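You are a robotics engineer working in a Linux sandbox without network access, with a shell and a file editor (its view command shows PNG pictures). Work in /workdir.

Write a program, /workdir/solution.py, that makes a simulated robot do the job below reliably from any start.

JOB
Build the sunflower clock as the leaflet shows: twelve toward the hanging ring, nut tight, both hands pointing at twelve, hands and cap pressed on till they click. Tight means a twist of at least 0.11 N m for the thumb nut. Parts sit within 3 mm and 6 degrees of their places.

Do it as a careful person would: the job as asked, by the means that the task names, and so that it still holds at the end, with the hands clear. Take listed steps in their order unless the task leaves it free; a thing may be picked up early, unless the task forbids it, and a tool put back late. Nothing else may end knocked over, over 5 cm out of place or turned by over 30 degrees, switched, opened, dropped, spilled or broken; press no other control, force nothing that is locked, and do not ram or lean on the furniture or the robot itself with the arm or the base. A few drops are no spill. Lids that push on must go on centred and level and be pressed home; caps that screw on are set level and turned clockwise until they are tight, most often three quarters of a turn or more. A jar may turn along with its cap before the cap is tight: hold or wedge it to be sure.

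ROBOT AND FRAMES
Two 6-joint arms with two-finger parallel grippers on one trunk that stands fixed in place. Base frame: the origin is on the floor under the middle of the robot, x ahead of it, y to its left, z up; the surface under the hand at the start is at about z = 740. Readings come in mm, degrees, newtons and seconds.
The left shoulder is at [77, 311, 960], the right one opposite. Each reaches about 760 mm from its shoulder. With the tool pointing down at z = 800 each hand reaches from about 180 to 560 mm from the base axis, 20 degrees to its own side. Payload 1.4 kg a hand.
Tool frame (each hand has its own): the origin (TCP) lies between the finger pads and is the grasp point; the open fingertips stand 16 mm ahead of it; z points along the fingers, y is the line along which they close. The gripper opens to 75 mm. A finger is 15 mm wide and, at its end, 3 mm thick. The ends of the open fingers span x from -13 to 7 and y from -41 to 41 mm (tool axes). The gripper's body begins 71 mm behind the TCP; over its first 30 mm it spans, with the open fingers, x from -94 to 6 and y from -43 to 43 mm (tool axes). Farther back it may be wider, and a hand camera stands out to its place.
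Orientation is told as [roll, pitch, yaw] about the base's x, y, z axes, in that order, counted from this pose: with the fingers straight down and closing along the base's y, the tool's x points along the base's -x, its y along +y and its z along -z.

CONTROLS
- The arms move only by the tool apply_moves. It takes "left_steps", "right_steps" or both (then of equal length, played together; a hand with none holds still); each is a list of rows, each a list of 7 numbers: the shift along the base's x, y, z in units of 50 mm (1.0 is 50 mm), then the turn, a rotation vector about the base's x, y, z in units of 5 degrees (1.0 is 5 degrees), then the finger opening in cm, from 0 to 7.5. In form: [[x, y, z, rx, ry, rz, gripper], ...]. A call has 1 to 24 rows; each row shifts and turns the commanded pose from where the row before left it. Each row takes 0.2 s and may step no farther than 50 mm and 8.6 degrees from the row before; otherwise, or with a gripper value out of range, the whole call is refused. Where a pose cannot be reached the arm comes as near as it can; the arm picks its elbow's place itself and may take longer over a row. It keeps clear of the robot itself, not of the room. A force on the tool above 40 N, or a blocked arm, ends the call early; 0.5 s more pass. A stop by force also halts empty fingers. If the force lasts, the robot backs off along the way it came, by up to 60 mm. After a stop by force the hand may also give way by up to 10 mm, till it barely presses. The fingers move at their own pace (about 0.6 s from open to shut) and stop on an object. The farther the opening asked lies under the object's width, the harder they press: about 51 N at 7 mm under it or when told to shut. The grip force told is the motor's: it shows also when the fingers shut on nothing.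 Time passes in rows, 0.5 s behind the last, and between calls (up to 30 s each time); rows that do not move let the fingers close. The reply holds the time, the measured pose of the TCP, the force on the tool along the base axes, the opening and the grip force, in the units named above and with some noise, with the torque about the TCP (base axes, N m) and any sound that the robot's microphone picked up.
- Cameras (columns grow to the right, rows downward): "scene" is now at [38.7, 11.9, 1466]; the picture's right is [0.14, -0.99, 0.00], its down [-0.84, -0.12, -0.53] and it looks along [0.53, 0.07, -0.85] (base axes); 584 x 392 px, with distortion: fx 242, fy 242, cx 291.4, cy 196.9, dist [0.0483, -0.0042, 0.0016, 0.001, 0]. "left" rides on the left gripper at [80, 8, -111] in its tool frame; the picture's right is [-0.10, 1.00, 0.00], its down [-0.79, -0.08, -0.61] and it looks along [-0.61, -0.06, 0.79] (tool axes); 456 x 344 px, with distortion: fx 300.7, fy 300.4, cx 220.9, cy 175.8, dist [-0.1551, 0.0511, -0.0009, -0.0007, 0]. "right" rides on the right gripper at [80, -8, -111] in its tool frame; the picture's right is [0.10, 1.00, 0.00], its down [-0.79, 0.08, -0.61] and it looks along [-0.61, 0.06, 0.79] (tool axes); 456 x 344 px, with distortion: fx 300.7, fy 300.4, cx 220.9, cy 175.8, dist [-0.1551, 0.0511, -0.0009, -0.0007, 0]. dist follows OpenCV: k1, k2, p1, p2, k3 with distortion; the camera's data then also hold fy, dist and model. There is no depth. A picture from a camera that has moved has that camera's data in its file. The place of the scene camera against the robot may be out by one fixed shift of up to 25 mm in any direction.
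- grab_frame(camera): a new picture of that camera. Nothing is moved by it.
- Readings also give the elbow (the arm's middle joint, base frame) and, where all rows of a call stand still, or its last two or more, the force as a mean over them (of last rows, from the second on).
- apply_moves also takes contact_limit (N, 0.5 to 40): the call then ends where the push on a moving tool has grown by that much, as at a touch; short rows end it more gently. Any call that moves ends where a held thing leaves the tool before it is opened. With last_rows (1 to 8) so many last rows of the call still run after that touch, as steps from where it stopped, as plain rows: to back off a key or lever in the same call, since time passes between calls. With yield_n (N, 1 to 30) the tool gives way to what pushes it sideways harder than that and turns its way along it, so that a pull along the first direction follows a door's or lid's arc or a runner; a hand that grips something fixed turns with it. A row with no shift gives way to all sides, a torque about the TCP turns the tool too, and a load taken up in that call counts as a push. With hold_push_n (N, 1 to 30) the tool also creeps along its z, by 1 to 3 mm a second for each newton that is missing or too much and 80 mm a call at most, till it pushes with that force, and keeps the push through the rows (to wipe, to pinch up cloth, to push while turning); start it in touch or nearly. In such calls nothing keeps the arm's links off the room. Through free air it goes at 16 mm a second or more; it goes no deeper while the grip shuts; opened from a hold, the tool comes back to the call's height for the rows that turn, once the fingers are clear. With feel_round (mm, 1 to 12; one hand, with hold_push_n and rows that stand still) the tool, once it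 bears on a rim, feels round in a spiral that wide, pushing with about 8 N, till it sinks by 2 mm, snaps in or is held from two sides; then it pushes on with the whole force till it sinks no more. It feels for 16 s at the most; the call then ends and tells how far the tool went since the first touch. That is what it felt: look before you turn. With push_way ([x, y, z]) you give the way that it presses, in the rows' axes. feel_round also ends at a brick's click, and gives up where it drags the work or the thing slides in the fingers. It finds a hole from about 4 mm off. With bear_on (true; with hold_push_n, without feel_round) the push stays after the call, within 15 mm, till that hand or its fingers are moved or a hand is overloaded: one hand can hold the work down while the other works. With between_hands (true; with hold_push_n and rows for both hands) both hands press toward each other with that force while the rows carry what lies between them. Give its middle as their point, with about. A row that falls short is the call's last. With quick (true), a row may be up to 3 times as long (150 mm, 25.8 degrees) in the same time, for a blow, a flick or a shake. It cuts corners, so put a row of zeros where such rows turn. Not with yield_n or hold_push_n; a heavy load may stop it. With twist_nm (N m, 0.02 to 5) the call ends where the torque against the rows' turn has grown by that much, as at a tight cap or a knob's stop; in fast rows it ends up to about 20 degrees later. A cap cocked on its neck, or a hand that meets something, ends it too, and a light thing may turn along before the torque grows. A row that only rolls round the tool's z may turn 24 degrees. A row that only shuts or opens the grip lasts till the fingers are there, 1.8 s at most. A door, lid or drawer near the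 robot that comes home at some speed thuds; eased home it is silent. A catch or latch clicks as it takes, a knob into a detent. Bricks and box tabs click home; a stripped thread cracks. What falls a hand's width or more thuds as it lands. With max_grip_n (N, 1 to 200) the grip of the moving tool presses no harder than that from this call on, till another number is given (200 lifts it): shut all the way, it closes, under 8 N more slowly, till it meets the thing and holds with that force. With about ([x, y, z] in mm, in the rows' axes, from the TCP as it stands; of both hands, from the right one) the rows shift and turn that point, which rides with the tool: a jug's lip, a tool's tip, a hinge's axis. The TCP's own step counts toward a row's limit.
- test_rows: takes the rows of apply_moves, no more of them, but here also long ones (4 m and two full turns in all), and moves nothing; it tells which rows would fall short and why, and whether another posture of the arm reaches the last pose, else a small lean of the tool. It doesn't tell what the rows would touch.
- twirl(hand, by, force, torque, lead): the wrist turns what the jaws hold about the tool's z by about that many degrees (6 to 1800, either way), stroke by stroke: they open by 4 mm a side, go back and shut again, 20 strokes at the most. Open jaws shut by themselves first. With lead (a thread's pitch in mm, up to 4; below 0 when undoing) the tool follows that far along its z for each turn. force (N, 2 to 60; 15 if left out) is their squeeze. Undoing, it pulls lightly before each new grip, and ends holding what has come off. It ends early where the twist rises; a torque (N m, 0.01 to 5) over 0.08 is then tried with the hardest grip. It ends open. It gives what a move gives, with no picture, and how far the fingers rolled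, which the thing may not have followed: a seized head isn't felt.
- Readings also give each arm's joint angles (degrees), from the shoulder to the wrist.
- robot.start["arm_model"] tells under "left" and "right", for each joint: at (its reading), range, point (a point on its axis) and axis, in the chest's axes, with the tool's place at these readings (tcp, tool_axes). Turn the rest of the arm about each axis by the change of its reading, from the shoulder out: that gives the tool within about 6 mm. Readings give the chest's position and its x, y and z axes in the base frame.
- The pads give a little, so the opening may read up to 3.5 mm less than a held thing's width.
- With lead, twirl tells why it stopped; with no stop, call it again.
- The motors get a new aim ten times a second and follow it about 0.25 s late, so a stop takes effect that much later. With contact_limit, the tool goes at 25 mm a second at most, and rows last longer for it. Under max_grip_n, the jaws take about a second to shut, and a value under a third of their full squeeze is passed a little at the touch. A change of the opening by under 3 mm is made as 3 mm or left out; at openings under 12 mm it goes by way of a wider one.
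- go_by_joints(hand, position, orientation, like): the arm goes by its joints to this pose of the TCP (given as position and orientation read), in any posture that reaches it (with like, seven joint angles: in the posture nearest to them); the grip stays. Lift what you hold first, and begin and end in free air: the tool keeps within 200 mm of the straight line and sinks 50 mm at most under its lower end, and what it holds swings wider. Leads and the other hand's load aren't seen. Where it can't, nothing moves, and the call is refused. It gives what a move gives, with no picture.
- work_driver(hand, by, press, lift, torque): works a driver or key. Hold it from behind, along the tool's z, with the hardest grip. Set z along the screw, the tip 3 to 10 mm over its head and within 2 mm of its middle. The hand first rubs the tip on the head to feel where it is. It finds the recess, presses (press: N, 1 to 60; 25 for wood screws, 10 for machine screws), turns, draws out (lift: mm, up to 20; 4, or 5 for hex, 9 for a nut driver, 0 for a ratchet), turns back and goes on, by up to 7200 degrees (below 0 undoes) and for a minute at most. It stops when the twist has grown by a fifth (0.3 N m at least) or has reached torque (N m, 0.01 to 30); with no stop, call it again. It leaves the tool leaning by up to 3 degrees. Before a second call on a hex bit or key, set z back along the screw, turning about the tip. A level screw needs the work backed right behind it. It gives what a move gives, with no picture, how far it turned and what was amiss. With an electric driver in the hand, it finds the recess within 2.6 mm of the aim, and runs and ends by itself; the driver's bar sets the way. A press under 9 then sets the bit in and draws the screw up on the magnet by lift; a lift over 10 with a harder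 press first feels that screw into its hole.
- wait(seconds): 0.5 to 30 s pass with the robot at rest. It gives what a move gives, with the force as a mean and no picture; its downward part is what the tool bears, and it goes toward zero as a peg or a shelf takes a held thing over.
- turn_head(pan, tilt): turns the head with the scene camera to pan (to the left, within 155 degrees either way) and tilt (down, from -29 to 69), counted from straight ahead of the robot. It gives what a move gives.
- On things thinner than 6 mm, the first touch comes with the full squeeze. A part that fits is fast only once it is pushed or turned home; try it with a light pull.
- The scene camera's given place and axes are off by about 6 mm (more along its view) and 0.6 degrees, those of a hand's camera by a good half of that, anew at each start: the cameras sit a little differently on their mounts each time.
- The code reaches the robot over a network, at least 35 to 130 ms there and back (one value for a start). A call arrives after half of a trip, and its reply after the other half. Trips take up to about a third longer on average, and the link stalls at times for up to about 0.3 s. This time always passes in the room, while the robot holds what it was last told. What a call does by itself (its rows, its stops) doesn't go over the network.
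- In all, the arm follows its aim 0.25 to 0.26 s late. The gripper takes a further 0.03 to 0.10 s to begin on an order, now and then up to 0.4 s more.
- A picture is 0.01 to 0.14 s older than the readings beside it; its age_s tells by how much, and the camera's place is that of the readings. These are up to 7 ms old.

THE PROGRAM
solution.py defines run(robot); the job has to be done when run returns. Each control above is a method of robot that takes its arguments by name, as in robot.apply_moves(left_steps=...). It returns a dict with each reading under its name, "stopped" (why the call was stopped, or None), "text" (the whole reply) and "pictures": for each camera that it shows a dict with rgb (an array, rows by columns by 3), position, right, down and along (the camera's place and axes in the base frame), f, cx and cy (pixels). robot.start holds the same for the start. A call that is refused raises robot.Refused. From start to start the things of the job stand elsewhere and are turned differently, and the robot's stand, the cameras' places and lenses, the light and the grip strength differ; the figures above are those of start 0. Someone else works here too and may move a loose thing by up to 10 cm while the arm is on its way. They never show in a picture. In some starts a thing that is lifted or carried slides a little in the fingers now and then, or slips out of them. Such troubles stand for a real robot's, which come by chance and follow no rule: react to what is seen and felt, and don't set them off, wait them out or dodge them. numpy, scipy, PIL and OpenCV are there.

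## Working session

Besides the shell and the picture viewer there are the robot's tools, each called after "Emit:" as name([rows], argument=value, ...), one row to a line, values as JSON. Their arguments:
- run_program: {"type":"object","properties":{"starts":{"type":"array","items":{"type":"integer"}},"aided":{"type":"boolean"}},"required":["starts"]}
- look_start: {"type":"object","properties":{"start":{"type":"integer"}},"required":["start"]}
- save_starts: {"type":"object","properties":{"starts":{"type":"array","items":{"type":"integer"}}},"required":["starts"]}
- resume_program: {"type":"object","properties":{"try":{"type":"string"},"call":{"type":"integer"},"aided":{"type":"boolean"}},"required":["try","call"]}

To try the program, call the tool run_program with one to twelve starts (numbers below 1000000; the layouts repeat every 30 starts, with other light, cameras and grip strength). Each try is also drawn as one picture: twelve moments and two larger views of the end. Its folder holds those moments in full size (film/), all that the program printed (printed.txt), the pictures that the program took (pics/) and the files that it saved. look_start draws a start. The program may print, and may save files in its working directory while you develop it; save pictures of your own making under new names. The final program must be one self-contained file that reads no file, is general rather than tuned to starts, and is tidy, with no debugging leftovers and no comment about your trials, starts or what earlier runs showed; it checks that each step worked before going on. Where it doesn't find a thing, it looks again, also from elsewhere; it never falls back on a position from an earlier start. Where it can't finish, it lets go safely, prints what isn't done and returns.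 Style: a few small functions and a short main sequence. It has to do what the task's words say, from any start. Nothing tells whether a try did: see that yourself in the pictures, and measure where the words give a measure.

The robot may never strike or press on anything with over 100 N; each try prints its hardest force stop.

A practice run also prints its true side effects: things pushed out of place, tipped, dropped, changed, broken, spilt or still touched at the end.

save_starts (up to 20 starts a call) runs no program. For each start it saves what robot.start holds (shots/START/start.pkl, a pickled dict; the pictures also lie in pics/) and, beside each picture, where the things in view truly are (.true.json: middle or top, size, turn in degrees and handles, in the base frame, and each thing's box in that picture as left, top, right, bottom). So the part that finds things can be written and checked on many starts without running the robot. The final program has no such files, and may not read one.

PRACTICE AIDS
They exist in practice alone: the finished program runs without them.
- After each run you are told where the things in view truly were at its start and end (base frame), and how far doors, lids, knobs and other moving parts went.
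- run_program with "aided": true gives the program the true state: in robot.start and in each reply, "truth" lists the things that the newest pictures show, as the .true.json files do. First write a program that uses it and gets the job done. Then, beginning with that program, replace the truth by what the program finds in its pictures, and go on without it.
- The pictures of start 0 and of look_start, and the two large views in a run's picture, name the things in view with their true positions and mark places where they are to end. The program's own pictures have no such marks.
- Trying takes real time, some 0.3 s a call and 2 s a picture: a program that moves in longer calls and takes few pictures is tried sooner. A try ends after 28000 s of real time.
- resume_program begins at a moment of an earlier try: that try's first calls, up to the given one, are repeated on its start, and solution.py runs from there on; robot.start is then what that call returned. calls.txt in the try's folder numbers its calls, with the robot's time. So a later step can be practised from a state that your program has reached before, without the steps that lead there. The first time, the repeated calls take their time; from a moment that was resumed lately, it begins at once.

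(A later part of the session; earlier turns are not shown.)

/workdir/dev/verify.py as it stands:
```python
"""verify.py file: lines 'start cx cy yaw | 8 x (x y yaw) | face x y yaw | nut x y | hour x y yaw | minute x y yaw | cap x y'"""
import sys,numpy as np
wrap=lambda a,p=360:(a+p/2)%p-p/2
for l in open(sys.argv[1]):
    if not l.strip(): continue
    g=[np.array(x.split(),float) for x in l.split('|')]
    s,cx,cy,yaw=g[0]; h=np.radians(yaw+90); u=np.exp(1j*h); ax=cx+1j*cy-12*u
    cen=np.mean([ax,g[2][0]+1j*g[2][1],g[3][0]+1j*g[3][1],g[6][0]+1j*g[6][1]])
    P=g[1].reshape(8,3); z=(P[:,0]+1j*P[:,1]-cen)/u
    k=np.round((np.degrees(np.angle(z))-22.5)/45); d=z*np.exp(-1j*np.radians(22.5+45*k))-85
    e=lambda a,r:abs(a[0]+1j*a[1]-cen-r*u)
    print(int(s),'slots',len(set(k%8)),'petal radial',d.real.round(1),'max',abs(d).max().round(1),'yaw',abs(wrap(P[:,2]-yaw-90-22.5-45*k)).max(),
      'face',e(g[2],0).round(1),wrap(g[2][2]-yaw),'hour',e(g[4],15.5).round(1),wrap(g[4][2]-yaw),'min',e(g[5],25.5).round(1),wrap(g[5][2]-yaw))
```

View /workdir/runs/062_start365/film.png

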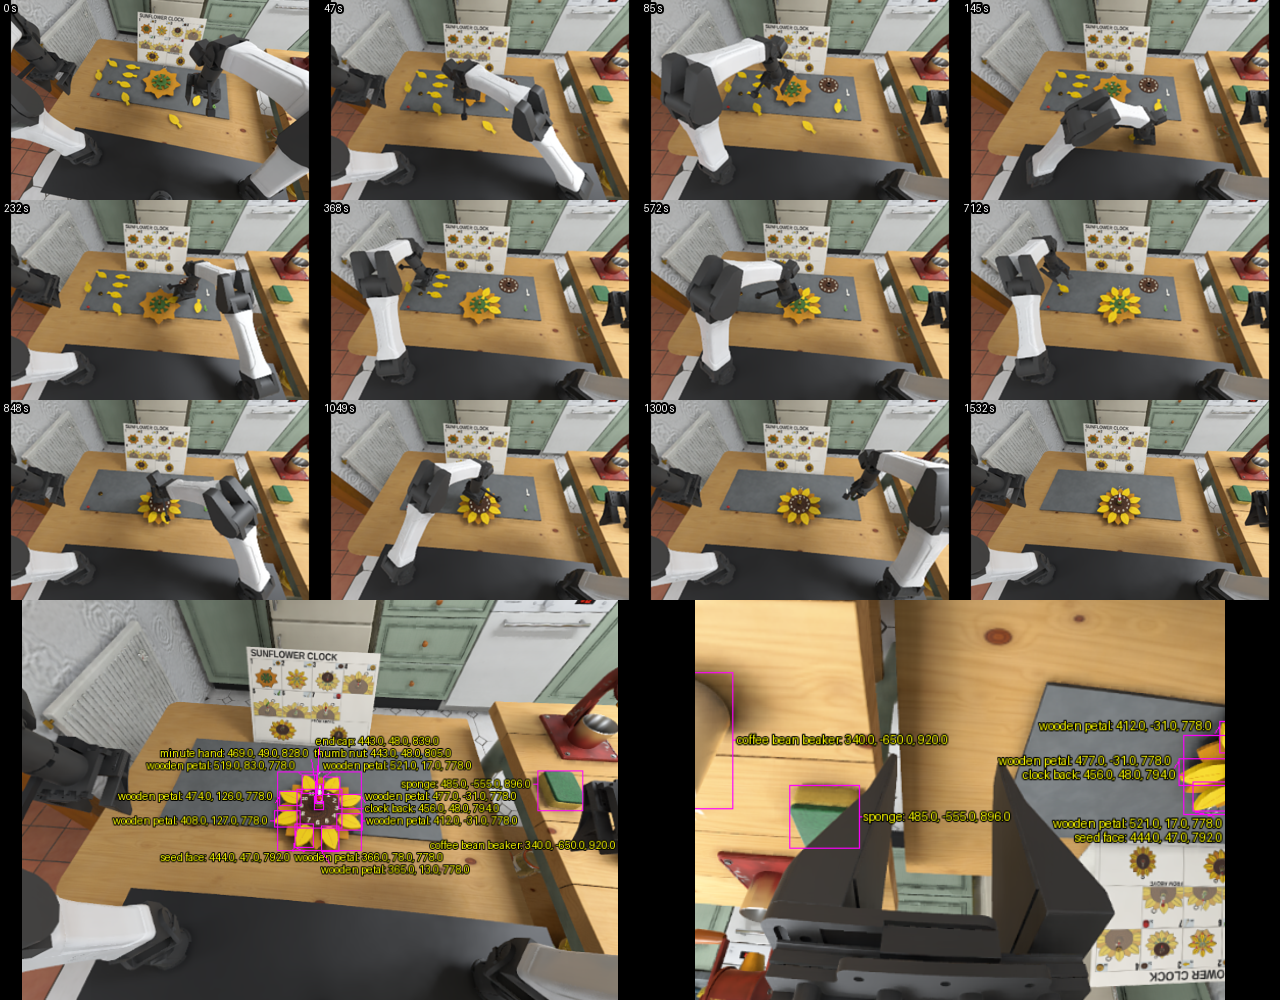

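```bash
cd /workdir && sed -n 1190,1640p solution.py
```

```text
# ---------------------------------------------------------------- handling

HOVER, TRIES, TIGHT = 60, 8, 0.14
PECKS = [(0, 0), (0, 0), (1, 0), (-1, 0), (0, 1), (0, -1), (1.5, 1.5), (-1.5, -1.5), (1.5, -1.5), (-1.5, 1.5)]


def close_in(bench, thing, goal, aside=False):
    """Hovers over a thing and looks at it closely, till the plan for it holds good."""
    step = plan(bench, thing, goal, aside)
    for tries in range(4):
        pose, part, arm, tool = thing.pose, thing.part, step.arm, step.tool
        bench.use(arm)
        arm.opening = 75
        arm.travel(frame((*(pose - tool)[:2, 3], 15)) @ tool @ frame((0, 0, -HOVER)))
        bench.locate(arm, thing)
        if tries and thing.part is part and apart(pose, thing.pose) < 8:
            thing.pose = pose
            return step
        step = plan(bench, thing, goal, aside)
        if step.arm is arm and abs(gap(tool, step.tool)).max() < 40:
            return step
    raise Missed(f"no grip on the {thing.part.name} was found")


def pick(bench, thing, arm, tool):
    """Grips a thing, with the fingertips down on what it lies on."""
    part, hold = thing.part, inv(thing.pose) @ tool
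    arm.opening = part.width + 2 * ROOM
    arm.slide(raised(tool, 22))
    bench.sight(arm, thing)
    place = carry(thing.pose @ hold, TIP)
    arm.settle(TIP, place + (0, 0, 0 if part is BACK else 6))
    if part is not BACK:
        arm.touch_down()
    if (carry(arm.pose, TIP) - place)[2] > 6:
        raise Missed(f"the fingers did not get down beside the {part.name}")
    arm.set_opening(0)
    if not 11 < arm.width < part.width + 3:
        raise Missed(f"the {part.name} was not caught")
    arm.held, arm.hold = thing, inv(arm.pose) @ thing.pose


def let_go(arm, rise=30):
    if arm.held:
        arm.held.pose, arm.held = arm.pose @ arm.hold, None
    arm.set_opening(min(arm.width + 2 * ROOM, 75))
    arm.slide(raised(arm.pose, rise))


def lift(bench, thing, arm, tool):
    pick(bench, thing, arm, tool)
    tips = carry(arm.pose, box((-2, 6), [0], [16]))
    guess = arm.pose @ arm.hold
    guess[2, 3] = tips[:, 2].min() - thing.part.hold[2]
    arm.hold = inv(arm.pose) @ guess
    bench.sight_hold(arm, (3, 3, 0.5, 0.5, 1, 10))
    arm.slide(raised(arm.pose, 15))


def set_down(arm, pose):
    tool = pose @ inv(arm.hold)
    arm.travel(raised(tool, 12))
    arm.slide(raised(tool, -6), 8, learn=False)
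    let_go(arm)


def drag(thing, arm, start, end):
    """Shoves a thing along with the shut fingers, whose tips bear lightly on the ground."""
    arm.opening = 0
    arm.slide(raised(start, 25))
    arm.slide(raised(start, -6), 8, learn=False)
    arm.follow(arm.line(raised(start, -12), raised(end, -15), 10), learn=False)
    arm.slide(raised(arm.pose, 30))
    thing.pose = frame(0.7 * (end - start)[:3, 3] * (1, 1, 0)) @ level(thing.pose, carry(end, TIP)[2])


def fetch(bench, thing, goal, aside=False):
    """Takes a thing into a hand that can bring it to its goal, or else only moves it out of the way."""
    for _ in range(7):
        step = close_in(bench, thing, goal, aside)
        if step.kind == "drag":
            drag(thing, *step[:3])
            continue
        lift(bench, thing, step.arm, step.tool)
        if step.kind == "set":
            return step.arm, inv(goal) @ step.target
        set_down(step.arm, step.target)
        thing.pose = level(thing.pose, thing.pose[2, 3])
        if aside:
            return None
    raise Missed(f"the {thing.part.name} can't be brought to its place")


def shift(bench, thing, goal):
    """Slides a thing to a goal without lifting it."""
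    arm, tool, _, kind = close_in(bench, thing, goal)
    if kind == "drag":
        raise Missed(f"the {thing.part.name} is out of reach")
    pick(bench, thing, arm, tool)
    aim = end = goal @ inv(arm.hold)
    for _ in range(3):
        arm.slide(aim, 15, learn=False)
        if apart(arm.pose, end) < 6:
            break
        aim = frame((end - arm.pose)[:3, 3] * (1, 1, 0)) @ aim
    arm.push(0)
    let_go(arm, HOVER)
    bench.sight_clock(arm)


def lower(bench, arm, seat, point, entry, tolerance):
    """Lowers the held part by eye, in small steps, and tells whether it got in at a height over its seat."""
    waits = 6
    for _ in range(30):
        bench.sight_clock(arm)
        goal, pose = bench.clock.pose @ seat, arm.pose @ arm.hold
        miss, turn = carry(goal, point) - carry(pose, point), wrap(heading(goal) - heading(pose))
        clear, turn = -miss[2] - entry, turn * (abs(turn) > 0.8 and len(arm.held.part.turns) > 1)
        if norm(miss[:2]) > 20:
            raise Missed("the clock has moved")
        if clear < -2.5 or arm.bears:
            return clear < -2.5
        drop = np.clip(clear * 0.6, 2, 10)
        if clear < 2.5 and waits and (norm(miss[:2]) > tolerance or turn):
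            waits, drop = waits - 1, 0
        arm.edge(carry(arm.hold, point), np.r_[miss[:2], -drop], turn)
    return False


def over(bench, arm, seat, height):
    """The tool's pose with the held part at a height over its seat."""
    entry = arm.held.part.entries[-1][0]
    return arm.above(raised(bench.clock.pose @ seat, entry) @ inv(arm.hold), height - entry, arm.hold[:3, 3])


def approach(bench, arm, seat):
    """Brings the held part over its seat, and looks at both."""
    arm.travel(over(bench, arm, seat, arm.held.part.entries[0][0] + 22))
    bench.sight_hold(arm)
    bench.locate(arm, bench.clock)
    arm.slide(over(bench, arm, seat, arm.held.part.entries[0][0] + 12))


def insert(bench, arm, seat, entries, point=ORIGIN):
    """Threads a point of the held part through the first entry, pecking round if need be, and leads it on down."""
    for peck in PECKS:
        if lower(bench, arm, seat @ frame((*peck, 0)), point, *entries[0]):
            for entry in entries[1:]:
                lower(bench, arm, seat, point, *entry)
            return
        arm.slide(over(bench, arm, seat, entries[0][0] + 5))
    raise Missed(f"the {arm.held.part.name} did not go in")


def is_seated(bench, arm, thing, seat):
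    """Whether a hand's camera sees a part at its seat on the clock."""
    view, goal = arm.look(bench.things(but=thing)), bench.clock.pose @ seat
    pose, share = fit_round(view, thing.part.shape, goal, (5, 5, 2, 3, 3, 5))
    miss = gap(goal, toward_twelve(view, pose)[0] if thing.part is FACE else pose)
    done = bench.is_on(CAP)  # till then, some of the tolerance is kept in hand
    if thing.part is PETAL and not done:  # it may lie a little far out in its slot till it is tucked in
        miss[0] += 0.7 - np.clip(miss[0], 0, 0 if bench.is_on(NUT) else 3)
    least = 0.2 if thing.part is NUT else 0.4  # brass may glare
    return share > least and norm(miss[:3]) < (3 if done else 2.6) and norm(miss[3:]) < 5


def mount(bench, arm, seat):
    """Lets go of the held part on its seat. One that only lies there gets a second look."""
    thing = arm.held
    let_go(arm, 45)
    if thing.part is PETAL or thing.part is FACE:
        bench.sight_clock(arm)
        if not is_seated(bench, arm, thing, seat):
            raise Missed(f"the {thing.part.name} does not sit right")
    bench.loose.remove(thing)
    thing.pose = seat
    bench.mounted.append(thing)


def strays(bench):
    """Looks at the clock with one hand after the other, and tells which parts are not at their seats."""
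    doubtful = [thing for thing in bench.mounted if thing.part is not NUT]
    for arm in bench.arms:
        if doubtful:
            bench.view_clock(arm)
            doubtful = [thing for thing in doubtful if not is_seated(bench, arm, thing, thing.pose)]
    return doubtful


def stroke(bench, arm, start, end, height):
    """Turns the hand round the clock's axis at a height over the nut's seat; at 0 it faces away from the shoulder."""
    middle = carry(bench.clock.pose @ NUT_SEAT, (0, 0, height))
    turns = np.linspace(start, end, int(abs(end - start) / 8.1) + 2)[1:] + bearing(middle - shoulder(arm.side))
    arm.follow([arm.joints_at(frame(middle, turn) @ grip(NUT, 0, -10)) for turn in turns], learn=False)


def free_hand(bench, arm):
    """Puts back what a hand holds, and forgets the place of what it has lost."""
    thing = arm.held
    if thing in bench.loose and arm.width > 5:
        arm.slide(raised(arm.pose, max(CRUISE - arm.pose[2, 3], 5)), 10)
        set_down(arm, thing.pose)
    elif thing in bench.loose:
        bench.loose.remove(thing)
    let_go(arm, np.clip(CRUISE - arm.pose[2, 3], 5, 45))


def clear_up(bench, looker):
    """Empties the hands, and looks anew for the clock and for lost parts."""
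    for arm in bench.arms:
        free_hand(bench, arm)
    if bench.clock.pose is not None:
        with contextlib.suppress(Missed):
            bench.view_clock(looker)
        if any(map(bench.missing, LOOSE)):
            bench.gather()


def attempt(bench, step, *details):
    """Tries a step till it works; after each miss it clears up, and prefers another grip."""
    earlier = len(bench.failed_ways)
    for tries in range(TRIES):
        try:
            if tries:
                clear_up(bench, bench.arms[tries % 2 - 1])
            result = step(bench, *details)
            del bench.failed_ways[earlier:]
            return result
        except Missed as trouble:
            print(f"Missed: {trouble}.")
            bench.failed_ways.append(bench.way)
    raise Missed(f"gave up after {TRIES} tries")


# ---------------------------------------------------------------- the steps

def free_slot(bench, petal, clock):
    """The next free slot for the hand nearest to a petal: each hand works round its own side toward the robot."""
    side = SIDES[bench.nearest_arm(petal).side]

    def merit(slot):
        room = min(apart(bench.clock.pose @ slot, pose) for _, pose in bench.things(but=petal))
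        return min(room, 40), -(side * (heading(clock @ slot) + 45) % 360)

    return max((slot for slot in SLOTS if all(thing.pose is not slot for thing in bench.mounted)), key=merit)


def centre_clock(bench):
    """Brings the clock back to where both hands reach it."""
    goal = frame(bench.work_spot, 45 * round(heading(bench.clock.pose) / 45))
    way = np.linspace(bench.clock.pose[:2, 3], goal[:2, 3], 6)
    if apart(bench.clock.pose, goal) < 18:
        return
    for thing in bench.loose:
        distances = norm(carry(thing.pose, thing.part.shape.points)[:, None, :2] - way, axis=2).min(0)
        room = 150 if thing.pose[0, 3] > 280 else 250  # near the stand, the hand has to lean toward the clock
        if distances[-1] < room or distances.min() < 100:
            place = goal @ free_slot(bench, thing, goal) if thing.part is PETAL else raised(goal, 10)
            fetch(bench, thing, place, aside=True)
    for _ in range(3):
        if apart(bench.clock.pose, goal) > 10:
            shift(bench, bench.clock, goal)


def set_petal(bench):
    def rank(thing):
        distance = apart(thing.pose, bench.clock.pose)
        side = bench.nearest_arm(thing).side
        return distance > 150, side == "left", apart(thing.pose, frame(shoulder(side)))

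    centre_clock(bench)
    petal = min(bench.find(PETAL), key=rank)
    slot = free_slot(bench, petal, bench.clock.pose)
    arm, _ = fetch(bench, petal, bench.clock.pose @ slot)
    approach(bench, arm, slot)
    insert(bench, arm, slot, PETAL.entries, np.array([-37.0, 0, 0]))
    mount(bench, arm, slot)


def set_petals(bench):
    """Sets petals till all eight are seen in their slots."""
    for _ in range(3):
        while not bench.is_on(PETAL):
            attempt(bench, set_petal)
        for petal in attempt(bench, strays):
            bench.mounted.remove(petal)
            bench.loose.append(Thing(PETAL, bench.clock.pose @ petal.pose))
        if bench.is_on(PETAL):
            return
    raise Missed("the petals do not stay in their slots")


def slip_over(bench, arm, seat):
    """Lowers the held face over the pin, which it hides, and tells whether it went down."""
    arm.slide(over(bench, arm, seat, 70))
    for height in (62, 52, 42, 32, 25):
        arm.settle(arm.hold[:3, 3], carry(bench.clock.pose @ seat, (0, 0, height)), 1.5)
        if arm.bears:
            return False
    return True


def set_face(bench):
    """The face hides the clock till it is well down, so the hand looks at the pin before it fetches the face."""
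    face = bench.find(FACE)[0]
    if bench.failed_ways:  # a face that fell may have knocked petals out
        if apart(face.pose, bench.clock.pose) < 200:
            fetch(bench, face, bench.clock.pose @ FACE_SEAT, aside=True)
        centre_clock(bench)
        set_petals(bench)
    arm = bench.nearest_arm(face)
    bench.face_clock(arm, 0, STAR + 80, 0, -10)
    bench.locate(arm, bench.clock)
    arm, _ = fetch(bench, face, bench.clock.pose @ FACE_SEAT)
    arm.travel(over(bench, arm, FACE_SEAT, 78))
    bench.sight_hold(arm)
    if not any(slip_over(bench, arm, FACE_SEAT @ frame(3 * np.r_[peck, 0])) for peck in PECKS[1:6]):
        raise Missed("the face did not go over the pin")
    insert(bench, arm, FACE_SEAT, FACE.entries[1:])
    arm.slide(raised(arm.pose, (over(bench, arm, FACE_SEAT, -3) - arm.pose)[2, 3]), 6, learn=False)
    mount(bench, arm, FACE_SEAT)


def set_nut(bench):
    arm, turn = fetch(bench, bench.find(NUT)[0], bench.clock.pose @ NUT_SEAT)
    seat = NUT_SEAT @ turn
    approach(bench, arm, seat)
    insert(bench, arm, seat, NUT.entries)
    mount(bench, arm, NUT_SEAT)


def tuck_in_petals(bench):
    """Slides petals that have crept out from under the face back against the hub, before the nut clamps them."""
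    for _ in range(4):
        petals = [thing for thing in strays(bench) if thing.part is PETAL]
        if not petals:
            return
        slot = bench.clock.pose @ petals[-1].pose
        bench.mounted.remove(petals[-1])
        try:
            shift(bench, Thing(PETAL, slot), slot @ frame((-10, 0, 0)))
        finally:
            bench.mounted.insert(0, petals[-1])


def grip_nut(bench, arm):
    """Shuts the fingers on the nut, a little higher each time, till their tips are clear of the face's collar."""
    seat, empty = bench.clock.pose @ NUT_SEAT, 0
    for height in np.arange(2.5, 7, 0.7):
        arm.settle(TIP, carry(seat, (0, 0, height)), 2)
        if carry(inv(seat) @ arm.pose, TIP)[2] > 1:
            arm.set_opening(22)
            if 24 < arm.width < 31:
                return
            empty += arm.width <= 24
            arm.set_opening(46)
        arm.slide(raised(arm.pose, 6))
    if empty > 4:
        bench.mounted.pop()
    raise Missed("the nut was not felt on the pin")


def tighten_nut(bench, arm):
    """Turns the nut clockwise, stroke by stroke, till the twist is well over that of the empty hand.

    Fingertips that sink onto the face feel a little twist too, so a small one counts only right after a fresh grip.
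    """
    idle, turn, middle = [], -90, (bench.clock.pose @ NUT_SEAT)[:3, 3]
    start = frame(middle, bearing(middle - shoulder(arm.side)) + turn) @ grip(NUT, 0, -10)
    bench.use(arm)
    arm.opening = 46
    arm.travel(raised(start, 52))
    bench.locate(arm, bench.clock)
    arm.slide(raised(start, 10), 10)
    for _ in range(30):
        stroke(bench, arm, turn, 100, 6)
        idle.append(-arm.twist)
        arm.renew_aim()
        bench.sight_clock(arm)
        grip_nut(bench, arm)
        turn, twists = 100, []
        while turn > -70 and max(twists, default=0) < TIGHT:
            step = 32 if twists and twists[-1] < TIGHT / 2 else 16
            stroke(bench, arm, turn, turn - step, -3)
            turn -= step
            twists.append(arm.twist - np.median(idle))
        if twists[0] > TIGHT or twists[-1] > 2 * TIGHT:
            return let_go(arm, 45)
        arm.set_opening(46)
    raise Missed("the nut did not get tight")


def screw_on_nut(bench):
    if not bench.is_on(NUT):
        set_nut(bench)
        attempt(bench, tuck_in_petals)
    arm = bench.nearest_arm(bench.clock)
    tighten_nut(bench, arm)
    bench.locate(arm, bench.clock)
    if not is_seated(bench, arm, bench.mounted[-1], NUT_SEAT):
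        raise Missed("the nut is not down on the face")


def press_on(bench, part, seat):
    """Sets a hand or the cap on the pin, and presses it till it clicks."""
    arm, turn = fetch(bench, bench.find(part)[0], bench.clock.pose @ seat)
    seat = seat @ turn
    approach(bench, arm, seat)
    arm.clicked = False
    insert(bench, arm, seat, part.entries)
    with contextlib.suppress(Missed):
        for force in (4, 8, 12, 16, 20, 24):
            if not arm.clicked:
                arm.push(force)
        if not arm.clicked:
            arm.press(30)
        arm.push(0)
    if not arm.clicked:
        raise Missed(f"the {part.name} did not click")
    mount(bench, arm, seat)


def run(robot):
    bench = Bench(robot)
    try:
        attempt(bench, Bench.calibrate)
        set_petals(bench)
        attempt(bench, Bench.find_clock)
        attempt(bench, set_face)
        attempt(bench, screw_on_nut)
        for part, seat in ((HOUR, HOUR_SEAT), (MINUTE, MINUTE_SEAT), (CAP, CAP_SEAT)):
            attempt(bench, press_on, part, seat)
        if wrong := attempt(bench, strays):
            raise Missed("not seen in place: " + ", ".join(thing.part.name for thing in wrong))
        print("The clock is built.")
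    except Missed as trouble:
        print(f"Not done: {trouble}. On the clock: {[thing.part.name for thing in bench.mounted]}.")
    for arm in bench.arms:
        with contextlib.suppress(Missed):
            free_hand(bench, arm)
            arm.park()
```

```bash
cd /workdir && tr ',' ' ' < /tmp/v062.txt > /tmp/v062b.txt && python3 dev/verify.py /tmp/v062b.txt; ls runs/062_start365 | head; grep -n -i -B8 -A8 "force on the tool\|stopped" runs/062_start365/calls.txt | cut -c1-220 | head -60; head -5 runs/062_start365/calls.txt | cut -c1-200; ls runs/062_start365/pics | wc -l; cat dev/mont.py
```

```text
301 slots 8 petal radial [-0.5 -1.7 -0.7 -0.8 -0.5  1.9 -0.7 -0. ] max 2.4 yaw 1.5 face 0.1 0.0 hour 0.7 0.0 min 0.9 0.0
333 slots 8 petal radial [-0.1 -2.  -0.7 -1.6 -1.5 -0.5 -0.2 -0.3] max 2.5 yaw 2.5 face 0.7 -1.0 hour 0.5 0.0 min 0.6 0.0
365 slots 8 petal radial [-1.6 -1.7 -1.  -1.8 -0.2  0.5  1.9  0.8] max 2.8 yaw 2.5 face 0.9 0.0 hour 0.0 1.0 min 0.9 1.0
397 slots 8 petal radial [-1.6  0.5 -0.6 -2.  -0.3 -0.8 -1.3 -1.4] max 2.0 yaw 0.5 face 0.7 0.0 hour 0.3 -1.0 min 0.4 0.0
429 slots 8 petal radial [ 0.4  0.  -0.7 -0.8 -0.9 -0.6 -0.7 -1. ] max 1.5 yaw 1.5 face 0.1 0.0 hour 0.7 -1.0 min 0.6 0.0
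461 slots 8 petal radial [ 1.6 -0.8 -0.5 -2.4 -0.1  0.4 -0.2 -1.1] max 2.5 yaw 0.5 face 0.3 0.0 hour 0.5 0.0 min 0.8 -1.0
493 slots 8 petal radial [-0.2 -0.3  0.4 -0.6 -0.6 -0.4 -0.2 -1.4] max 2.2 yaw 1.5 face 0.8 0.0 hour 0.4 0.0 min 0.2 0.0
525 slots 8 petal radial [-0.2  0.1  0.1 -0.5 -0.9 -0.2 -0.1 -0.5] max 1.4 yaw 1.5 face 0.1 1.0 hour 0.5 0.0 min 0.6 0.0
557 slots 8 petal radial [-0.6 -1.3 -0.  -1.4 -0.9 -0.5  0.  -0.3] max 1.8 yaw 1.5 face 0.8 0.0 hour 0.4 0.0 min 0.3 0.0
591 slots 8 petal radial [ 0.7  0.4 -0.3 -0.3 -0.4  0.8 -0.1 -0.4] max 1.0 yaw 0.5 face 0.1 0.0 hour 0.5 1.0 min 0.7 0.0
625 slots 8 petal radial [ 1.  -0.1 -0.3  0.2 -0.4  0.3 -0.4  0.2] max 1.3 yaw 0.5 face 0.8 1.0 hour 0.5 -1.0 min 0.3 0.0
657 slots 8 petal radial [-1.1  0.1  0.9 -1.6 -0.3 -0.3  1.4 -1.1] max 2.1 yaw 0.5 face 0.8 1.0 hour 0.3 0.0 min 0.7 0.0
calls.txt
film
film.png
pics
printed.txt
solution.py
1 2.2 s apply_moves
2 3.0 s go_by_joints
3 6.5 s apply_moves
4 7.3 s go_by_joints
5 8.5 s turn_head
728
import sys,cv2,numpy as np
# mont.py out cols scale [r] files...
out,cols,sc=sys.argv[1],int(sys.argv[2]),float(sys.argv[3]); fs=sys.argv[4:]
rot=fs[0]=='r'
if rot: fs=fs[1:]
ims=[]
for f in fs:
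    im=cv2.imread(f)
    if rot: im=im[::-1,::-1]
    im=cv2.resize(im,None,fx=sc,fy=sc,interpolation=cv2.INTER_CUBIC if sc>=1 else cv2.INTER_AREA)
    cv2.putText(im,f.split('/')[-1][:-4],(4,14),0,0.5,(255,0,255),1); ims.append(im)
H=max(i.shape[0] for i in ims);W=max(i.shape[1] for i in ims)
rows=(len(ims)+cols-1)//cols
M=np.zeros((rows*H,cols*W,3),np.uint8)
for k,i in enumerate(ims): M[k//cols*H:k//cols*H+i.shape[0],k%cols*W:k%cols*W+i.shape[1]]=i
cv2.imwrite(out,M)
```

```bash
cd /workdir && awk '{print $4}' runs/062_start365/calls.txt | sort | uniq -c; awk 'NR>=760' runs/062_start365/calls.txt | awk '{printf "%s:%s:%s ", $1,$2,substr($4,1,1)}' | fold -w 200; echo; ls runs/062_start365/pics | grep png | sed -n 200,400p | tr '\n' ' '; cat runs/062_start365/printed.txt
```

```text
    747 apply_moves
     96 go_by_joints
    361 grab_frame
      5 turn_head
760:880.8:a 761:881.8:a 762:882.8:a 763:884.0:a 764:884.2:g 765:885.6:a 766:891.1:a 767:893.7:a 768:894.6:g 769:894.7:g 770:896.7:a 771:896.8:g 772:898.1:a 773:898.2:g 774:899.6:a 775:899.7:g 776:901.
0:a 777:901.1:g 778:902.4:a 779:902.6:g 780:904.0:a 781:904.1:g 782:905.4:a 783:905.5:g 784:907.1:a 785:907.3:g 786:908.6:a 787:908.8:g 788:910.1:a 789:910.2:g 790:911.6:a 791:911.7:g 792:913.1:a 793:
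913.2:g 794:914.5:a 795:914.6:g 796:916.0:a 797:916.1:g 798:917.5:a 799:917.6:g 800:918.9:a 801:919.1:g 802:920.4:a 803:920.5:g 804:921.9:a 805:922.0:g 806:923.4:a 807:923.5:g 808:924.9:a 809:925.0:g 
810:926.3:a 811:926.5:g 812:928.4:a 813:930.2:a 814:933.1:a 815:933.9:g 816:934.0:g 817:938.6:a 818:939.5:g 819:943.3:a 820:944.1:g 821:944.3:g 822:948.4:a 823:949.2:g 824:952.9:a 825:953.7:g 826:953.
8:g 827:956.3:a 828:956.5:g 829:957.5:a 830:958.6:a 831:959.6:a 832:960.6:a 833:962.4:a 834:964.0:a 835:965.7:a 836:967.3:a 837:969.1:a 838:970.3:a 839:972.4:a 840:972.5:g 841:975.6:a 842:976.4:g 843:
976.5:g 844:980.8:a 845:981.6:g 846:985.3:a 847:986.1:g 848:986.3:g 849:990.5:a 850:991.3:g 851:997.0:a 852:998.0:a 853:998.8:g 854:999.0:g 855:1001.8:a 856:1007.3:a 857:1008.3:a 858:1009.1:g 859:1009
.3:g 860:1010.8:a 861:1012.3:a 862:1013.9:a 863:1015.5:a 864:1017.2:a 865:1019.0:a 866:1020.6:a 867:1022.3:a 868:1028.0:a 869:1028.8:g 870:1028.9:g 871:1030.3:a 872:1031.3:a 873:1032.6:a 874:1034.0:a 
875:1035.7:a 876:1037.3:a 877:1038.9:a 878:1040.8:a 879:1042.4:a 880:1044.0:a 881:1049.5:a 882:1050.3:g 883:1050.4:g 884:1051.8:a 885:1053.0:a 886:1054.4:a 887:1056.1:a 888:1057.7:a 889:1059.3:a 890:1
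061.2:a 891:1062.9:a 892:1064.6:a 893:1070.0:a 894:1070.9:g 895:1071.0:g 896:1072.6:a 897:1074.0:a 898:1075.7:a 899:1077.3:a 900:1079.0:a 901:1080.9:a 902:1082.5:a 903:1084.2:a 904:1089.6:a 905:1090.5
:g 906:1090.6:g 907:1092.1:a 908:1093.6:a 909:1095.4:a 910:1097.0:a 911:1098.7:a 912:1100.5:a 913:1102.2:a 914:1104.0:a 915:1109.4:a 916:1110.3:g 917:1110.4:g 918:1111.9:a 919:1113.4:a 920:1115.2:a 92
1:1116.8:a 922:1118.5:a 923:1120.3:a 924:1121.9:a 925:1123.6:a 926:1129.0:a 927:1129.8:g 928:1130.0:g 929:1131.6:a 930:1133.0:a 931:1134.8:a 932:1136.6:a 933:1138.2:a 934:1140.0:a 935:1141.7:a 936:114
3.3:a 937:1148.8:a 938:1149.6:g 939:1149.7:g 940:1151.3:a 941:1152.7:a 942:1154.3:a 943:1156.0:a 944:1157.6:a 945:1159.4:a 946:1161.1:a 947:1162.7:a 948:1168.2:a 949:1169.1:g 950:1169.2:g 951:1170.6:a
 952:1171.8:a 953:1173.2:a 954:1175.1:a 955:1176.7:a 956:1178.3:a 957:1180.2:a 958:1181.8:a 959:1183.5:a 960:1188.9:a 961:1189.7:g 962:1189.9:g 963:1191.3:a 964:1192.5:a 965:1193.9:a 966:1195.8:a 967:
1197.4:a 968:1199.0:a 969:1200.8:a 970:1202.5:a 971:1204.1:a 972:1209.6:a 973:1210.4:g 974:1210.5:g 975:1212.3:a 976:1213.8:a 977:1215.4:a 978:1217.0:a 979:1218.7:a 980:1220.5:a 981:1222.1:a 982:1223.
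8:a 983:1229.2:a 984:1230.0:g 985:1230.2:g 986:1231.5:a 987:1232.8:a 988:1234.2:a 989:1236.0:a 990:1237.6:a 991:1239.3:a 992:1241.1:a 993:1242.8:a 994:1244.4:a 995:1249.8:a 996:1250.7:g 997:1250.8:g 9
98:1252.4:a 999:1253.8:a 1000:1255.7:a 1001:1257.3:a 1002:1258.5:a 1003:1259.8:a 1004:1263.2:a 1005:1264.0:g 1006:1264.2:g 1007:1265.7:a 1008:1266.9:a 1009:1268.4:a 1010:1269.4:a 1011:1271.2:a 1012:12
71.4:g 1013:1277.2:a 1014:1278.0:g 1015:1281.3:a 1016:1282.1:g 1017:1282.2:g 1018:1284.9:a 1019:1285.0:g 1020:1286.1:a 1021:1287.1:a 1022:1288.2:a 1023:1289.2:a 1024:1290.2:a 1025:1291.3:a 1026:1292.5
:a 1027:1292.6:g 1028:1294.3:a 1029:1299.9:a 1030:1302.1:a 1031:1302.9:g 1032:1304.8:a 1033:1306.0:a 1034:1307.6:a 1035:1313.1:a 1036:1315.1:a 1037:1316.0:g 1038:1316.1:g 1039:1318.3:a 1040:1318.5:g 1
041:1319.5:a 1042:1320.6:a 1043:1321.6:a 1044:1322.6:a 1045:1323.9:a 1046:1324.0:g 1047:1325.8:a 1048:1331.2:a 1049:1332.1:a 1050:1332.9:g 1051:1333.0:g 1052:1334.8:a 1053:1334.9:g 1054:1336.3:a 1055:
1336.5:g 1056:1337.9:a 1057:1338.0:g 1058:1339.4:a 1059:1339.5:g 1060:1341.0:a 1061:1341.1:g 1062:1342.5:a 1063:1342.7:g 1064:1344.1:a 1065:1344.2:g 1066:1345.6:a 1067:1345.8:g 1068:1347.6:a 1069:1347
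.7:g 1070:1349.1:a 1071:1349.3:g 1072:1350.7:a 1073:1350.8:g 1074:1352.3:a 1075:1352.4:g 1076:1353.8:a 1077:1354.0:g 1078:1355.5:a 1079:1356.8:a 1080:1357.8:a 1081:1359.6:a 1082:1360.9:a 1083:1362.7:a
 1084:1368.3:a 1085:1371.6:a 1086:1372.4:g 1087:1372.5:g 1088:1375.6:a 1089:1375.8:g 1090:1376.9:a 1091:1378.0:a 1092:1379.0:a 1093:1380.0:a 1094:1381.1:a 1095:1382.1:a 1096:1383.3:a 1097:1383.5:g 109
8:1385.3:a 1099:1390.7:a 1100:1393.3:a 1101:1394.2:g 1102:1396.0:a 1103:1397.5:a 1104:1399.1:a 1105:1404.6:a 1106:1406.2:a 1107:1407.0:g 1108:1407.1:g 1109:1409.5:a 1110:1409.6:g 1111:1410.7:a 1112:14
11.8:a 1113:1412.8:a 1114:1413.8:a 1115:1414.9:a 1116:1416.1:a 1117:1416.2:g 1118:1417.7:a 1119:1423.2:a 1120:1424.2:a 1121:1425.0:g 1122:1425.1:g 1123:1426.9:a 1124:1427.0:g 1125:1428.4:a 1126:1428.5
:g 1127:1430.0:a 1128:1430.1:g 1129:1431.6:a 1130:1431.7:g 1131:1433.1:a 1132:1433.2:g 1133:1434.7:a 1134:1434.8:g 1135:1436.2:a 1136:1436.4:g 1137:1438.0:a 1138:1439.2:a 1139:1440.4:a 1140:1442.3:a 1
141:1443.5:a 1142:1445.3:a 1143:1450.9:a 1144:1453.2:a 1145:1454.0:g 1146:1457.4:a 1147:1458.3:g 1148:1458.4:g 1149:1464.7:a 1150:1465.5:g 1151:1465.6:g 1152:1469.2:a 1153:1469.3:g 1154:1470.4:a 1155:
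1471.5:a 1156:1472.5:a 1157:1473.6:a 1158:1474.6:a 1159:1475.8:a 1160:1476.0:g 1161:1477.9:a 1162:1483.3:a 1163:1486.2:a 1164:1487.0:g 1165:1487.1:g 1166:1488.8:a 1167:1488.9:g 1168:1490.3:a 1169:1490
.4:g 1170:1491.8:a 1171:1491.9:g 1172:1493.3:a 1173:1493.4:g 1174:1494.8:a 1175:1494.9:g 1176:1496.2:a 1177:1496.3:g 1178:1497.7:a 1179:1497.8:g 1180:1499.2:a 1181:1499.3:g 1182:1500.7:a 1183:1500.8:g
 1184:1502.2:a 1185:1502.3:g 1186:1503.7:a 1187:1503.8:g 1188:1505.2:a 1189:1505.3:g 1190:1506.7:a 1191:1506.8:g 1192:1508.2:a 1193:1508.3:g 1194:1509.6:a 1195:1510.7:a 1196:1511.7:a 1197:1512.8:a 119
8:1514.6:a 1199:1515.8:a 1200:1517.6:a 1201:1520.9:a 1202:1521.7:g 1203:1521.8:g 1204:1524.4:a 1205:1525.6:a 1206:1529.0:a 1207:1529.9:g 1208:1531.1:a 1209:1532.4:a 
434_left.png 436_left.png 446_left.png 452_left.png 454_left.png 456_left.png 458_left.png 460_left.png 462_left.png 464_left.png 466_left.png 468_left.png 470_left.png 472_left.png 474_left.png 476_left.png 478_left.png 480_left.png 482_left.png 484_left.png 486_left.png 488_left.png 490_left.png 492_left.png 495_left.png 497_left.png 499_left.png 502_left.png 505_left.png 507_left.png 517_left.png 528_left.png 530_left.png 537_left.png 543_left.png 545_left.png 547_left.png 549_left.png 551_left.png 553_left.png 555_left.png 557_left.png 559_left.png 561_left.png 563_left.png 565_left.png 567_left.png 569_left.png 572_left.png 575_left.png 584_left.png 586_left.png 594_left.png 600_left.png 602_left.png 604_left.png 606_left.png 608_left.png 610_left.png 612_left.png 614_left.png 616_left.png 618_left.png 620_left.png 622_left.png 624_left.png 626_left.png 628_left.png 630_left.png 632_left.png 634_left.png 636_left.png 638_left.png 640_left.png 643_left.png 645_left.png 648_left.png 651_left.png 661_left.png 663_left.png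 671_left.png 681_left.png 683_left.png 694_left.png 699_left.png 701_left.png 703_left.png 705_left.png 707_left.png 709_left.png 711_left.png 713_left.png 715_left.png 717_left.png 719_left.png 721_left.png 723_left.png 725_left.png 727_left.png 729_left.png 731_left.png 733_left.png 736_left.png 739_left.png 742_left.png 746_scene.png 749_right.png 752_right.png 754_right.png 761_right.png 766_right.png 774_right.png 776_right.png 778_right.png 780_right.png 783_right.png 785_right.png 787_right.png 789_right.png 791_right.png 793_right.png 795_right.png 797_right.png 801_right.png 806_left.png 808_left.png 815_left.png 821_left.png 823_left.png 825_left.png 827_left.png 829_left.png 831_left.png 833_left.png 835_left.png 837_left.png 839_left.png 841_left.png 843_left.png 845_left.png 847_left.png 849_left.png 851_left.png 853_left.png 855_left.png 857_left.png 859_left.png 861_left.png 863_left.png 868_left.png 874_right.png 879_left.png 881_left.png 893_left.png 896_left.png 901_right.png 908_left.png 913_left.png 924_left.png 938_left.png 950_left.png 961_left.png 973_left.png 984_left.png 995_left.png Missed: the petal is not where it was.
Missed: the right arm was stopped (stopped in row 1 (right hand): the force on the tool passed its limit at 40 N (the readings are from after the stop); the commanded pose is now the measured one).
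The clock is built.
```

```bash
cd /workdir && ls runs/062_start365/pics | grep png | sort -n | awk -F_ '{printf "%s%s ", $1, substr($2,1,1)}' | fold -w 200; echo; cat runs/062_start365/pics/746_scene.json | head -c 600; echo; awk 'NR<=765' runs/062_start365/calls.txt | awk '{printf "%s:%s:%s ", $1,$2,substr($4,1,2)}' | fold -w 200 | head -30
```

```text
000l 000r 000s 007s 008l 011l 015l 019l 022l 023r 030r 033r 037r 040r 046s 048s 050s 054r 056r 068l 074r 076r 086r 102r 108l 110l 117l 128l 130l 141l 147r 149r 157r 164r 166r 168r 171r 173r 175r 177r 
179r 181r 183r 185r 187r 189r 192r 194r 196r 198r 201r 204r 208r 210r 217r 223r 225r 227r 229r 231r 233r 235r 237r 239r 242r 244r 246r 248r 250r 252r 254r 256r 258r 260r 262r 264r 267r 269r 272r 277l 
280l 288l 294l 296l 298l 300l 302l 304l 306l 308l 310l 312l 314l 316l 318l 320l 323l 325l 327l 329l 331l 333l 335l 337l 339l 341l 343l 346l 351l 353l 360l 367l 369l 371l 373l 375l 377l 379l 381l 383l 
385l 387l 389l 391l 394l 396l 398l 400l 402l 404l 406l 408l 410l 412l 414l 416l 419l 424l 434l 436l 446l 452l 454l 456l 458l 460l 462l 464l 466l 468l 470l 472l 474l 476l 478l 480l 482l 484l 486l 488l 
490l 492l 495l 497l 499l 502l 505l 507l 517l 528l 530l 537l 543l 545l 547l 549l 551l 553l 555l 557l 559l 561l 563l 565l 567l 569l 572l 575l 584l 586l 594l 600l 602l 604l 606l 608l 610l 612l 614l 616l 
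618l 620l 622l 624l 626l 628l 630l 632l 634l 636l 638l 640l 643l 645l 648l 651l 661l 663l 671l 681l 683l 694l 699l 701l 703l 705l 707l 709l 711l 713l 715l 717l 719l 721l 723l 725l 727l 729l 731l 733l 
736l 739l 742l 746s 749r 752r 754r 761r 766r 774r 776r 778r 780r 783r 785r 787r 789r 791r 793r 795r 797r 801r 806l 808l 815l 821l 823l 825l 827l 829l 831l 833l 835l 837l 839l 841l 843l 845l 847l 849l 
851l 853l 855l 857l 859l 861l 863l 868l 874r 879l 881l 893l 896l 901r 908l 913l 924l 938l 950l 961l 973l 984l 995l 1007l 1019l 1031l 1043l 1055l 1064l 1070l 1075r 1077r 1085r 1097r 1099r 1105r 1110r 1
112r 1114r 1116r 1118r 1120r 1122r 1124r 1126r 1128r 1130r 1132r 1134r 1136r 1147r 1149r 1157r 1168r 1170r 1177r 1182r 1184r 1186r 1188r 1190r 1192r 1194r 1196r 1209l 1212l 1214l 1221l 1226l 1228l 123
0l 1232l 1234l 1236l 1238l 1240l 1242l 1244l 1246l 1248l 1250l 1252l 1254l 1265l 
{"position": [39.0, 7.4, 1465.9], "right": [0.0873, -0.9962, 0.0], "down": [-0.8442, -0.074, -0.5309], "along": [0.5289, 0.0464, -0.8474], "f": 259.6, "cx": 291.4, "cy": 196.9, "fy": 259.7, "dist": [0.0483, -0.0042, 0.0016, 0.001, 0], "model": "radial", "age_s": 0.037}
1:2.2:ap 2:3.0:go 3:6.5:ap 4:7.3:go 5:8.5:tu 6:8.6:gr 7:9.2:gr 8:12.3:ap 9:13.1:go 10:13.2:gr 11:16.4:ap 12:17.2:go 13:17.5:gr 14:20.7:ap 15:21.5:go 16:21.6:gr 17:24.8:ap 18:25.6:go 19:25.8:gr 20:26.0
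:gr 21:29.3:ap 22:30.1:go 23:33.8:ap 24:34.6:go 25:34.7:gr 26:37.9:ap 27:38.7:go 28:38.8:gr 29:41.8:ap 30:42.6:go 31:42.8:gr 32:45.9:ap 33:46.8:go 34:46.9:gr 35:52.2:ap 36:53.1:go 37:54.2:tu 38:54.3:g
r 39:56.0:tu 40:56.1:gr 41:57.8:tu 42:57.9:gr 43:66.8:ap 44:67.6:go 45:67.8:gr 46:70.1:ap 47:70.3:gr 48:71.6:ap 49:72.8:ap 50:74.0:ap 51:75.9:ap 52:79.9:ap 53:80.7:go 54:84.2:ap 55:85.0:go 56:85.1:gr 
57:88.6:ap 58:89.4:go 59:93.7:ap 60:94.5:go 61:94.6:gr 62:97.2:ap 63:97.3:gr 64:98.3:ap 65:99.4:ap 66:100.5:ap 67:101.6:ap 68:102.6:ap 69:103.6:ap 70:104.8:ap 71:105.0:gr 72:106.4:ap 73:111.9:ap 74:11
2.7:ap 75:113.5:go 76:115.3:ap 77:116.3:ap 78:117.3:ap 79:118.6:ap 80:119.9:ap 81:121.7:ap 82:125.7:ap 83:126.6:go 84:126.7:gr 85:131.4:ap 86:132.2:go 87:137.0:ap 88:137.9:go 89:138.0:gr 90:140.3:ap 9
1:140.4:gr 92:141.5:ap 93:142.6:ap 94:143.6:ap 95:144.6:ap 96:146.3:ap 97:146.5:gr 98:147.9:ap 99:151.2:ap 100:152.0:go 101:153.8:ap 102:155.9:ap 103:157.5:ap 104:162.8:ap 105:163.6:go 106:163.7:gr 10
7:165.7:ap 108:165.8:gr 109:167.0:ap 110:168.0:ap 111:169.0:ap 112:170.2:ap 113:174.5:ap 114:176.1:ap 115:177.3:ap 116:178.6:ap 117:180.6:ap 118:180.7:gr 119:185.1:ap 120:185.9:go 121:190.6:ap 122:191
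.4:go 123:191.5:gr 124:193.8:ap 125:193.9:gr 126:195.0:ap 127:196.0:ap 128:197.0:ap 129:198.1:ap 130:199.1:ap 131:200.8:ap 132:200.9:gr 133:202.4:ap 134:207.9:ap 135:213.4:ap 136:214.8:ap 137:215.6:go
 138:215.8:gr 139:217.1:ap 140:217.2:gr 141:218.5:ap 142:218.6:gr 143:219.8:ap 144:219.9:gr 145:221.0:ap 146:221.1:gr 147:222.2:ap 148:222.3:gr 149:223.4:ap 150:223.5:gr 151:224.7:ap 152:224.8:gr 153:
225.9:ap 154:226.0:gr 155:227.2:ap 156:227.3:gr 157:228.4:ap 158:228.5:gr 159:229.6:ap 160:229.8:gr 161:230.8:ap 162:231.0:gr 163:232.1:ap 164:232.2:gr 165:233.3:ap 166:233.4:gr 167:234.6:ap 168:234.7
:gr 169:235.8:ap 170:235.9:gr 171:237.2:ap 172:239.1:ap 173:239.2:gr 174:243.0:ap 175:243.8:go 176:243.9:gr 177:246.6:ap 178:247.4:go 179:247.6:gr 180:249.9:ap 181:250.0:gr 182:251.0:ap 183:252.1:ap 1
84:253.1:ap 185:254.1:ap 186:255.2:ap 187:256.4:ap 188:256.5:gr 189:258.0:ap 190:263.4:ap 191:265.2:ap 192:266.1:go 193:266.2:gr 194:267.6:ap 195:267.7:gr 196:268.9:ap 197:269.0:gr 198:270.1:ap 199:27
0.3:gr 200:271.5:ap 201:271.6:gr 202:272.8:ap 203:272.9:gr 204:274.0:ap 205:274.1:gr 206:275.3:ap 207:275.4:gr 208:276.6:ap 209:276.7:gr 210:277.9:ap 211:278.0:gr 212:279.2:ap 213:279.3:gr 214:280.4:a
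p 215:280.5:gr 216:281.7:ap 217:281.8:gr 218:283.0:ap 219:283.1:gr 220:284.4:ap 221:284.5:gr 222:285.7:ap 223:285.8:gr 224:286.9:ap 225:287.1:gr 226:288.2:ap 227:288.4:gr 228:289.5:ap 229:289.6:gr 230
:290.8:ap 231:290.9:gr 232:292.1:ap 233:292.2:gr 234:293.4:ap 235:293.5:gr 236:294.7:ap 237:294.8:gr 238:296.1:ap 239:298.0:ap 240:298.1:gr 241:302.5:ap 242:303.4:go 243:307.6:ap 244:308.4:go 245:308.
6:gr 246:310.8:ap 247:311.0:gr 248:312.0:ap 249:313.1:ap 250:314.1:ap 251:315.1:ap 252:316.2:ap 253:317.2:ap 254:318.9:ap 255:319.1:gr 256:320.5:ap 257:326.0:ap 258:328.4:ap 259:329.2:go 260:329.4:gr 
261:330.7:ap 262:330.8:gr 263:332.0:ap 264:332.1:gr 265:333.2:ap 266:333.3:gr 267:334.4:ap 268:334.5:gr 269:335.6:ap 270:335.8:gr 271:336.8:ap 272:337.0:gr 273:338.1:ap 274:338.2:gr 275:339.3:ap 276:3
39.4:gr 277:340.5:ap 278:340.6:gr 279:341.7:ap 280:341.8:gr 281:342.9:ap 282:343.0:gr 283:344.1:ap 284:344.3:gr 285:345.4:ap 286:345.5:gr 287:346.6:ap 288:346.8:gr 289:347.9:ap 290:348.0:gr 291:349.1:
ap 292:349.2:gr 293:350.3:ap 294:350.4:gr 295:351.5:ap 296:351.6:gr 297:352.7:ap 298:352.8:gr 299:353.9:ap 300:354.1:gr 301:355.2:ap 302:355.3:gr 303:356.4:ap 304:356.5:gr 305:357.6:ap 306:357.7:gr 30
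7:358.8:ap 308:358.9:gr 309:360.2:ap 310:362.1:ap 311:362.2:gr 312:367.7:ap 313:368.5:ap 314:369.4:go 315:369.5:gr 316:371.9:ap 317:372.0:gr 318:373.1:ap 319:374.1:ap 320:375.2:ap 321:376.2:ap 322:377
.2:ap 323:379.0:ap 324:379.1:gr 325:380.6:ap 326:386.0:ap 327:391.7:ap 328:396.1:ap 329:396.9:go 330:397.0:gr 331:398.3:ap 332:398.5:gr 333:399.6:ap 334:399.7:gr 335:400.9:ap 336:401.0:gr 337:402.1:ap
 338:402.2:gr 339:403.3:ap 340:403.4:gr 341:404.5:ap 342:404.6:gr 343:405.7:ap 344:405.8:gr 345:406.9:ap 346:407.0:gr 347:408.1:ap 348:408.2:gr 349:409.4:ap 350:409.5:gr 351:410.6:ap 352:410.8:gr 353:
411.9:ap 354:412.0:gr 355:413.1:ap 356:413.2:gr 357:414.3:ap 358:414.5:gr 359:415.6:ap 360:415.7:gr 361:416.8:ap 362:416.9:gr 363:418.0:ap 364:418.1:gr 365:419.4:ap 366:419.5:gr 367:420.6:ap 368:420.7
:gr 369:421.8:ap 370:421.9:gr 371:423.0:ap 372:423.1:gr 373:424.2:ap 374:424.3:gr 375:425.4:ap 376:425.5:gr 377:426.6:ap 378:426.7:gr 379:428.9:ap 380:430.7:ap 381:430.8:gr 382:437.6:ap 383:438.6:ap 3
84:439.5:go 385:439.6:gr 386:443.7:ap 387:445.9:ap 388:451.4:ap 389:453.6:ap 390:455.2:ap 391:460.7:ap 392:463.0:ap 393:463.8:go 394:463.9:gr 395:466.2:ap 396:466.3:gr 397:467.3:ap 398:468.4:ap 399:46
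9.4:ap 400:470.4:ap 401:471.5:ap 402:472.5:ap 403:473.5:ap 404:474.5:ap 405:476.3:ap 406:476.4:gr 407:477.9:ap 408:483.3:ap 409:484.3:ap 410:485.2:go 411:485.3:gr 412:486.7:ap 413:486.8:gr 414:487.9:a
p 415:488.0:gr 416:489.1:ap 417:489.2:gr 418:490.3:ap 419:490.4:gr 420:491.5:ap 421:491.6:gr 422:492.7:ap 423:492.8:gr 424:493.9:ap 425:494.0:gr 426:495.1:ap 427:495.2:gr 428:496.4:ap 429:496.5:gr 430
:497.6:ap 431:497.7:gr 432:498.8:ap 433:498.9:gr 434:500.0:ap 435:500.1:gr 436:501.2:ap 437:501.4:gr 438:502.4:ap 439:502.6:gr 440:503.6:ap 441:503.8:gr 442:504.9:ap 443:505.0:gr 444:506.1:ap 445:506.
2:gr 446:507.3:ap 447:507.4:gr 448:508.5:ap 449:508.6:gr 450:509.7:ap 451:509.8:gr 452:510.9:ap 453:511.0:gr 454:512.1:ap 455:512.3:gr 456:513.3:ap 457:513.5:gr 458:515.2:ap 459:517.0:ap 460:517.1:gr 
461:522.0:ap 462:522.8:go 463:522.9:gr 464:525.3:ap 465:525.4:gr 466:526.5:ap 467:527.5:ap 468:528.5:ap 469:529.6:ap 470:530.6:ap 471:531.8:ap 472:532.8:ap 473:533.9:ap 474:535.6:ap 475:535.7:gr 476:5
```

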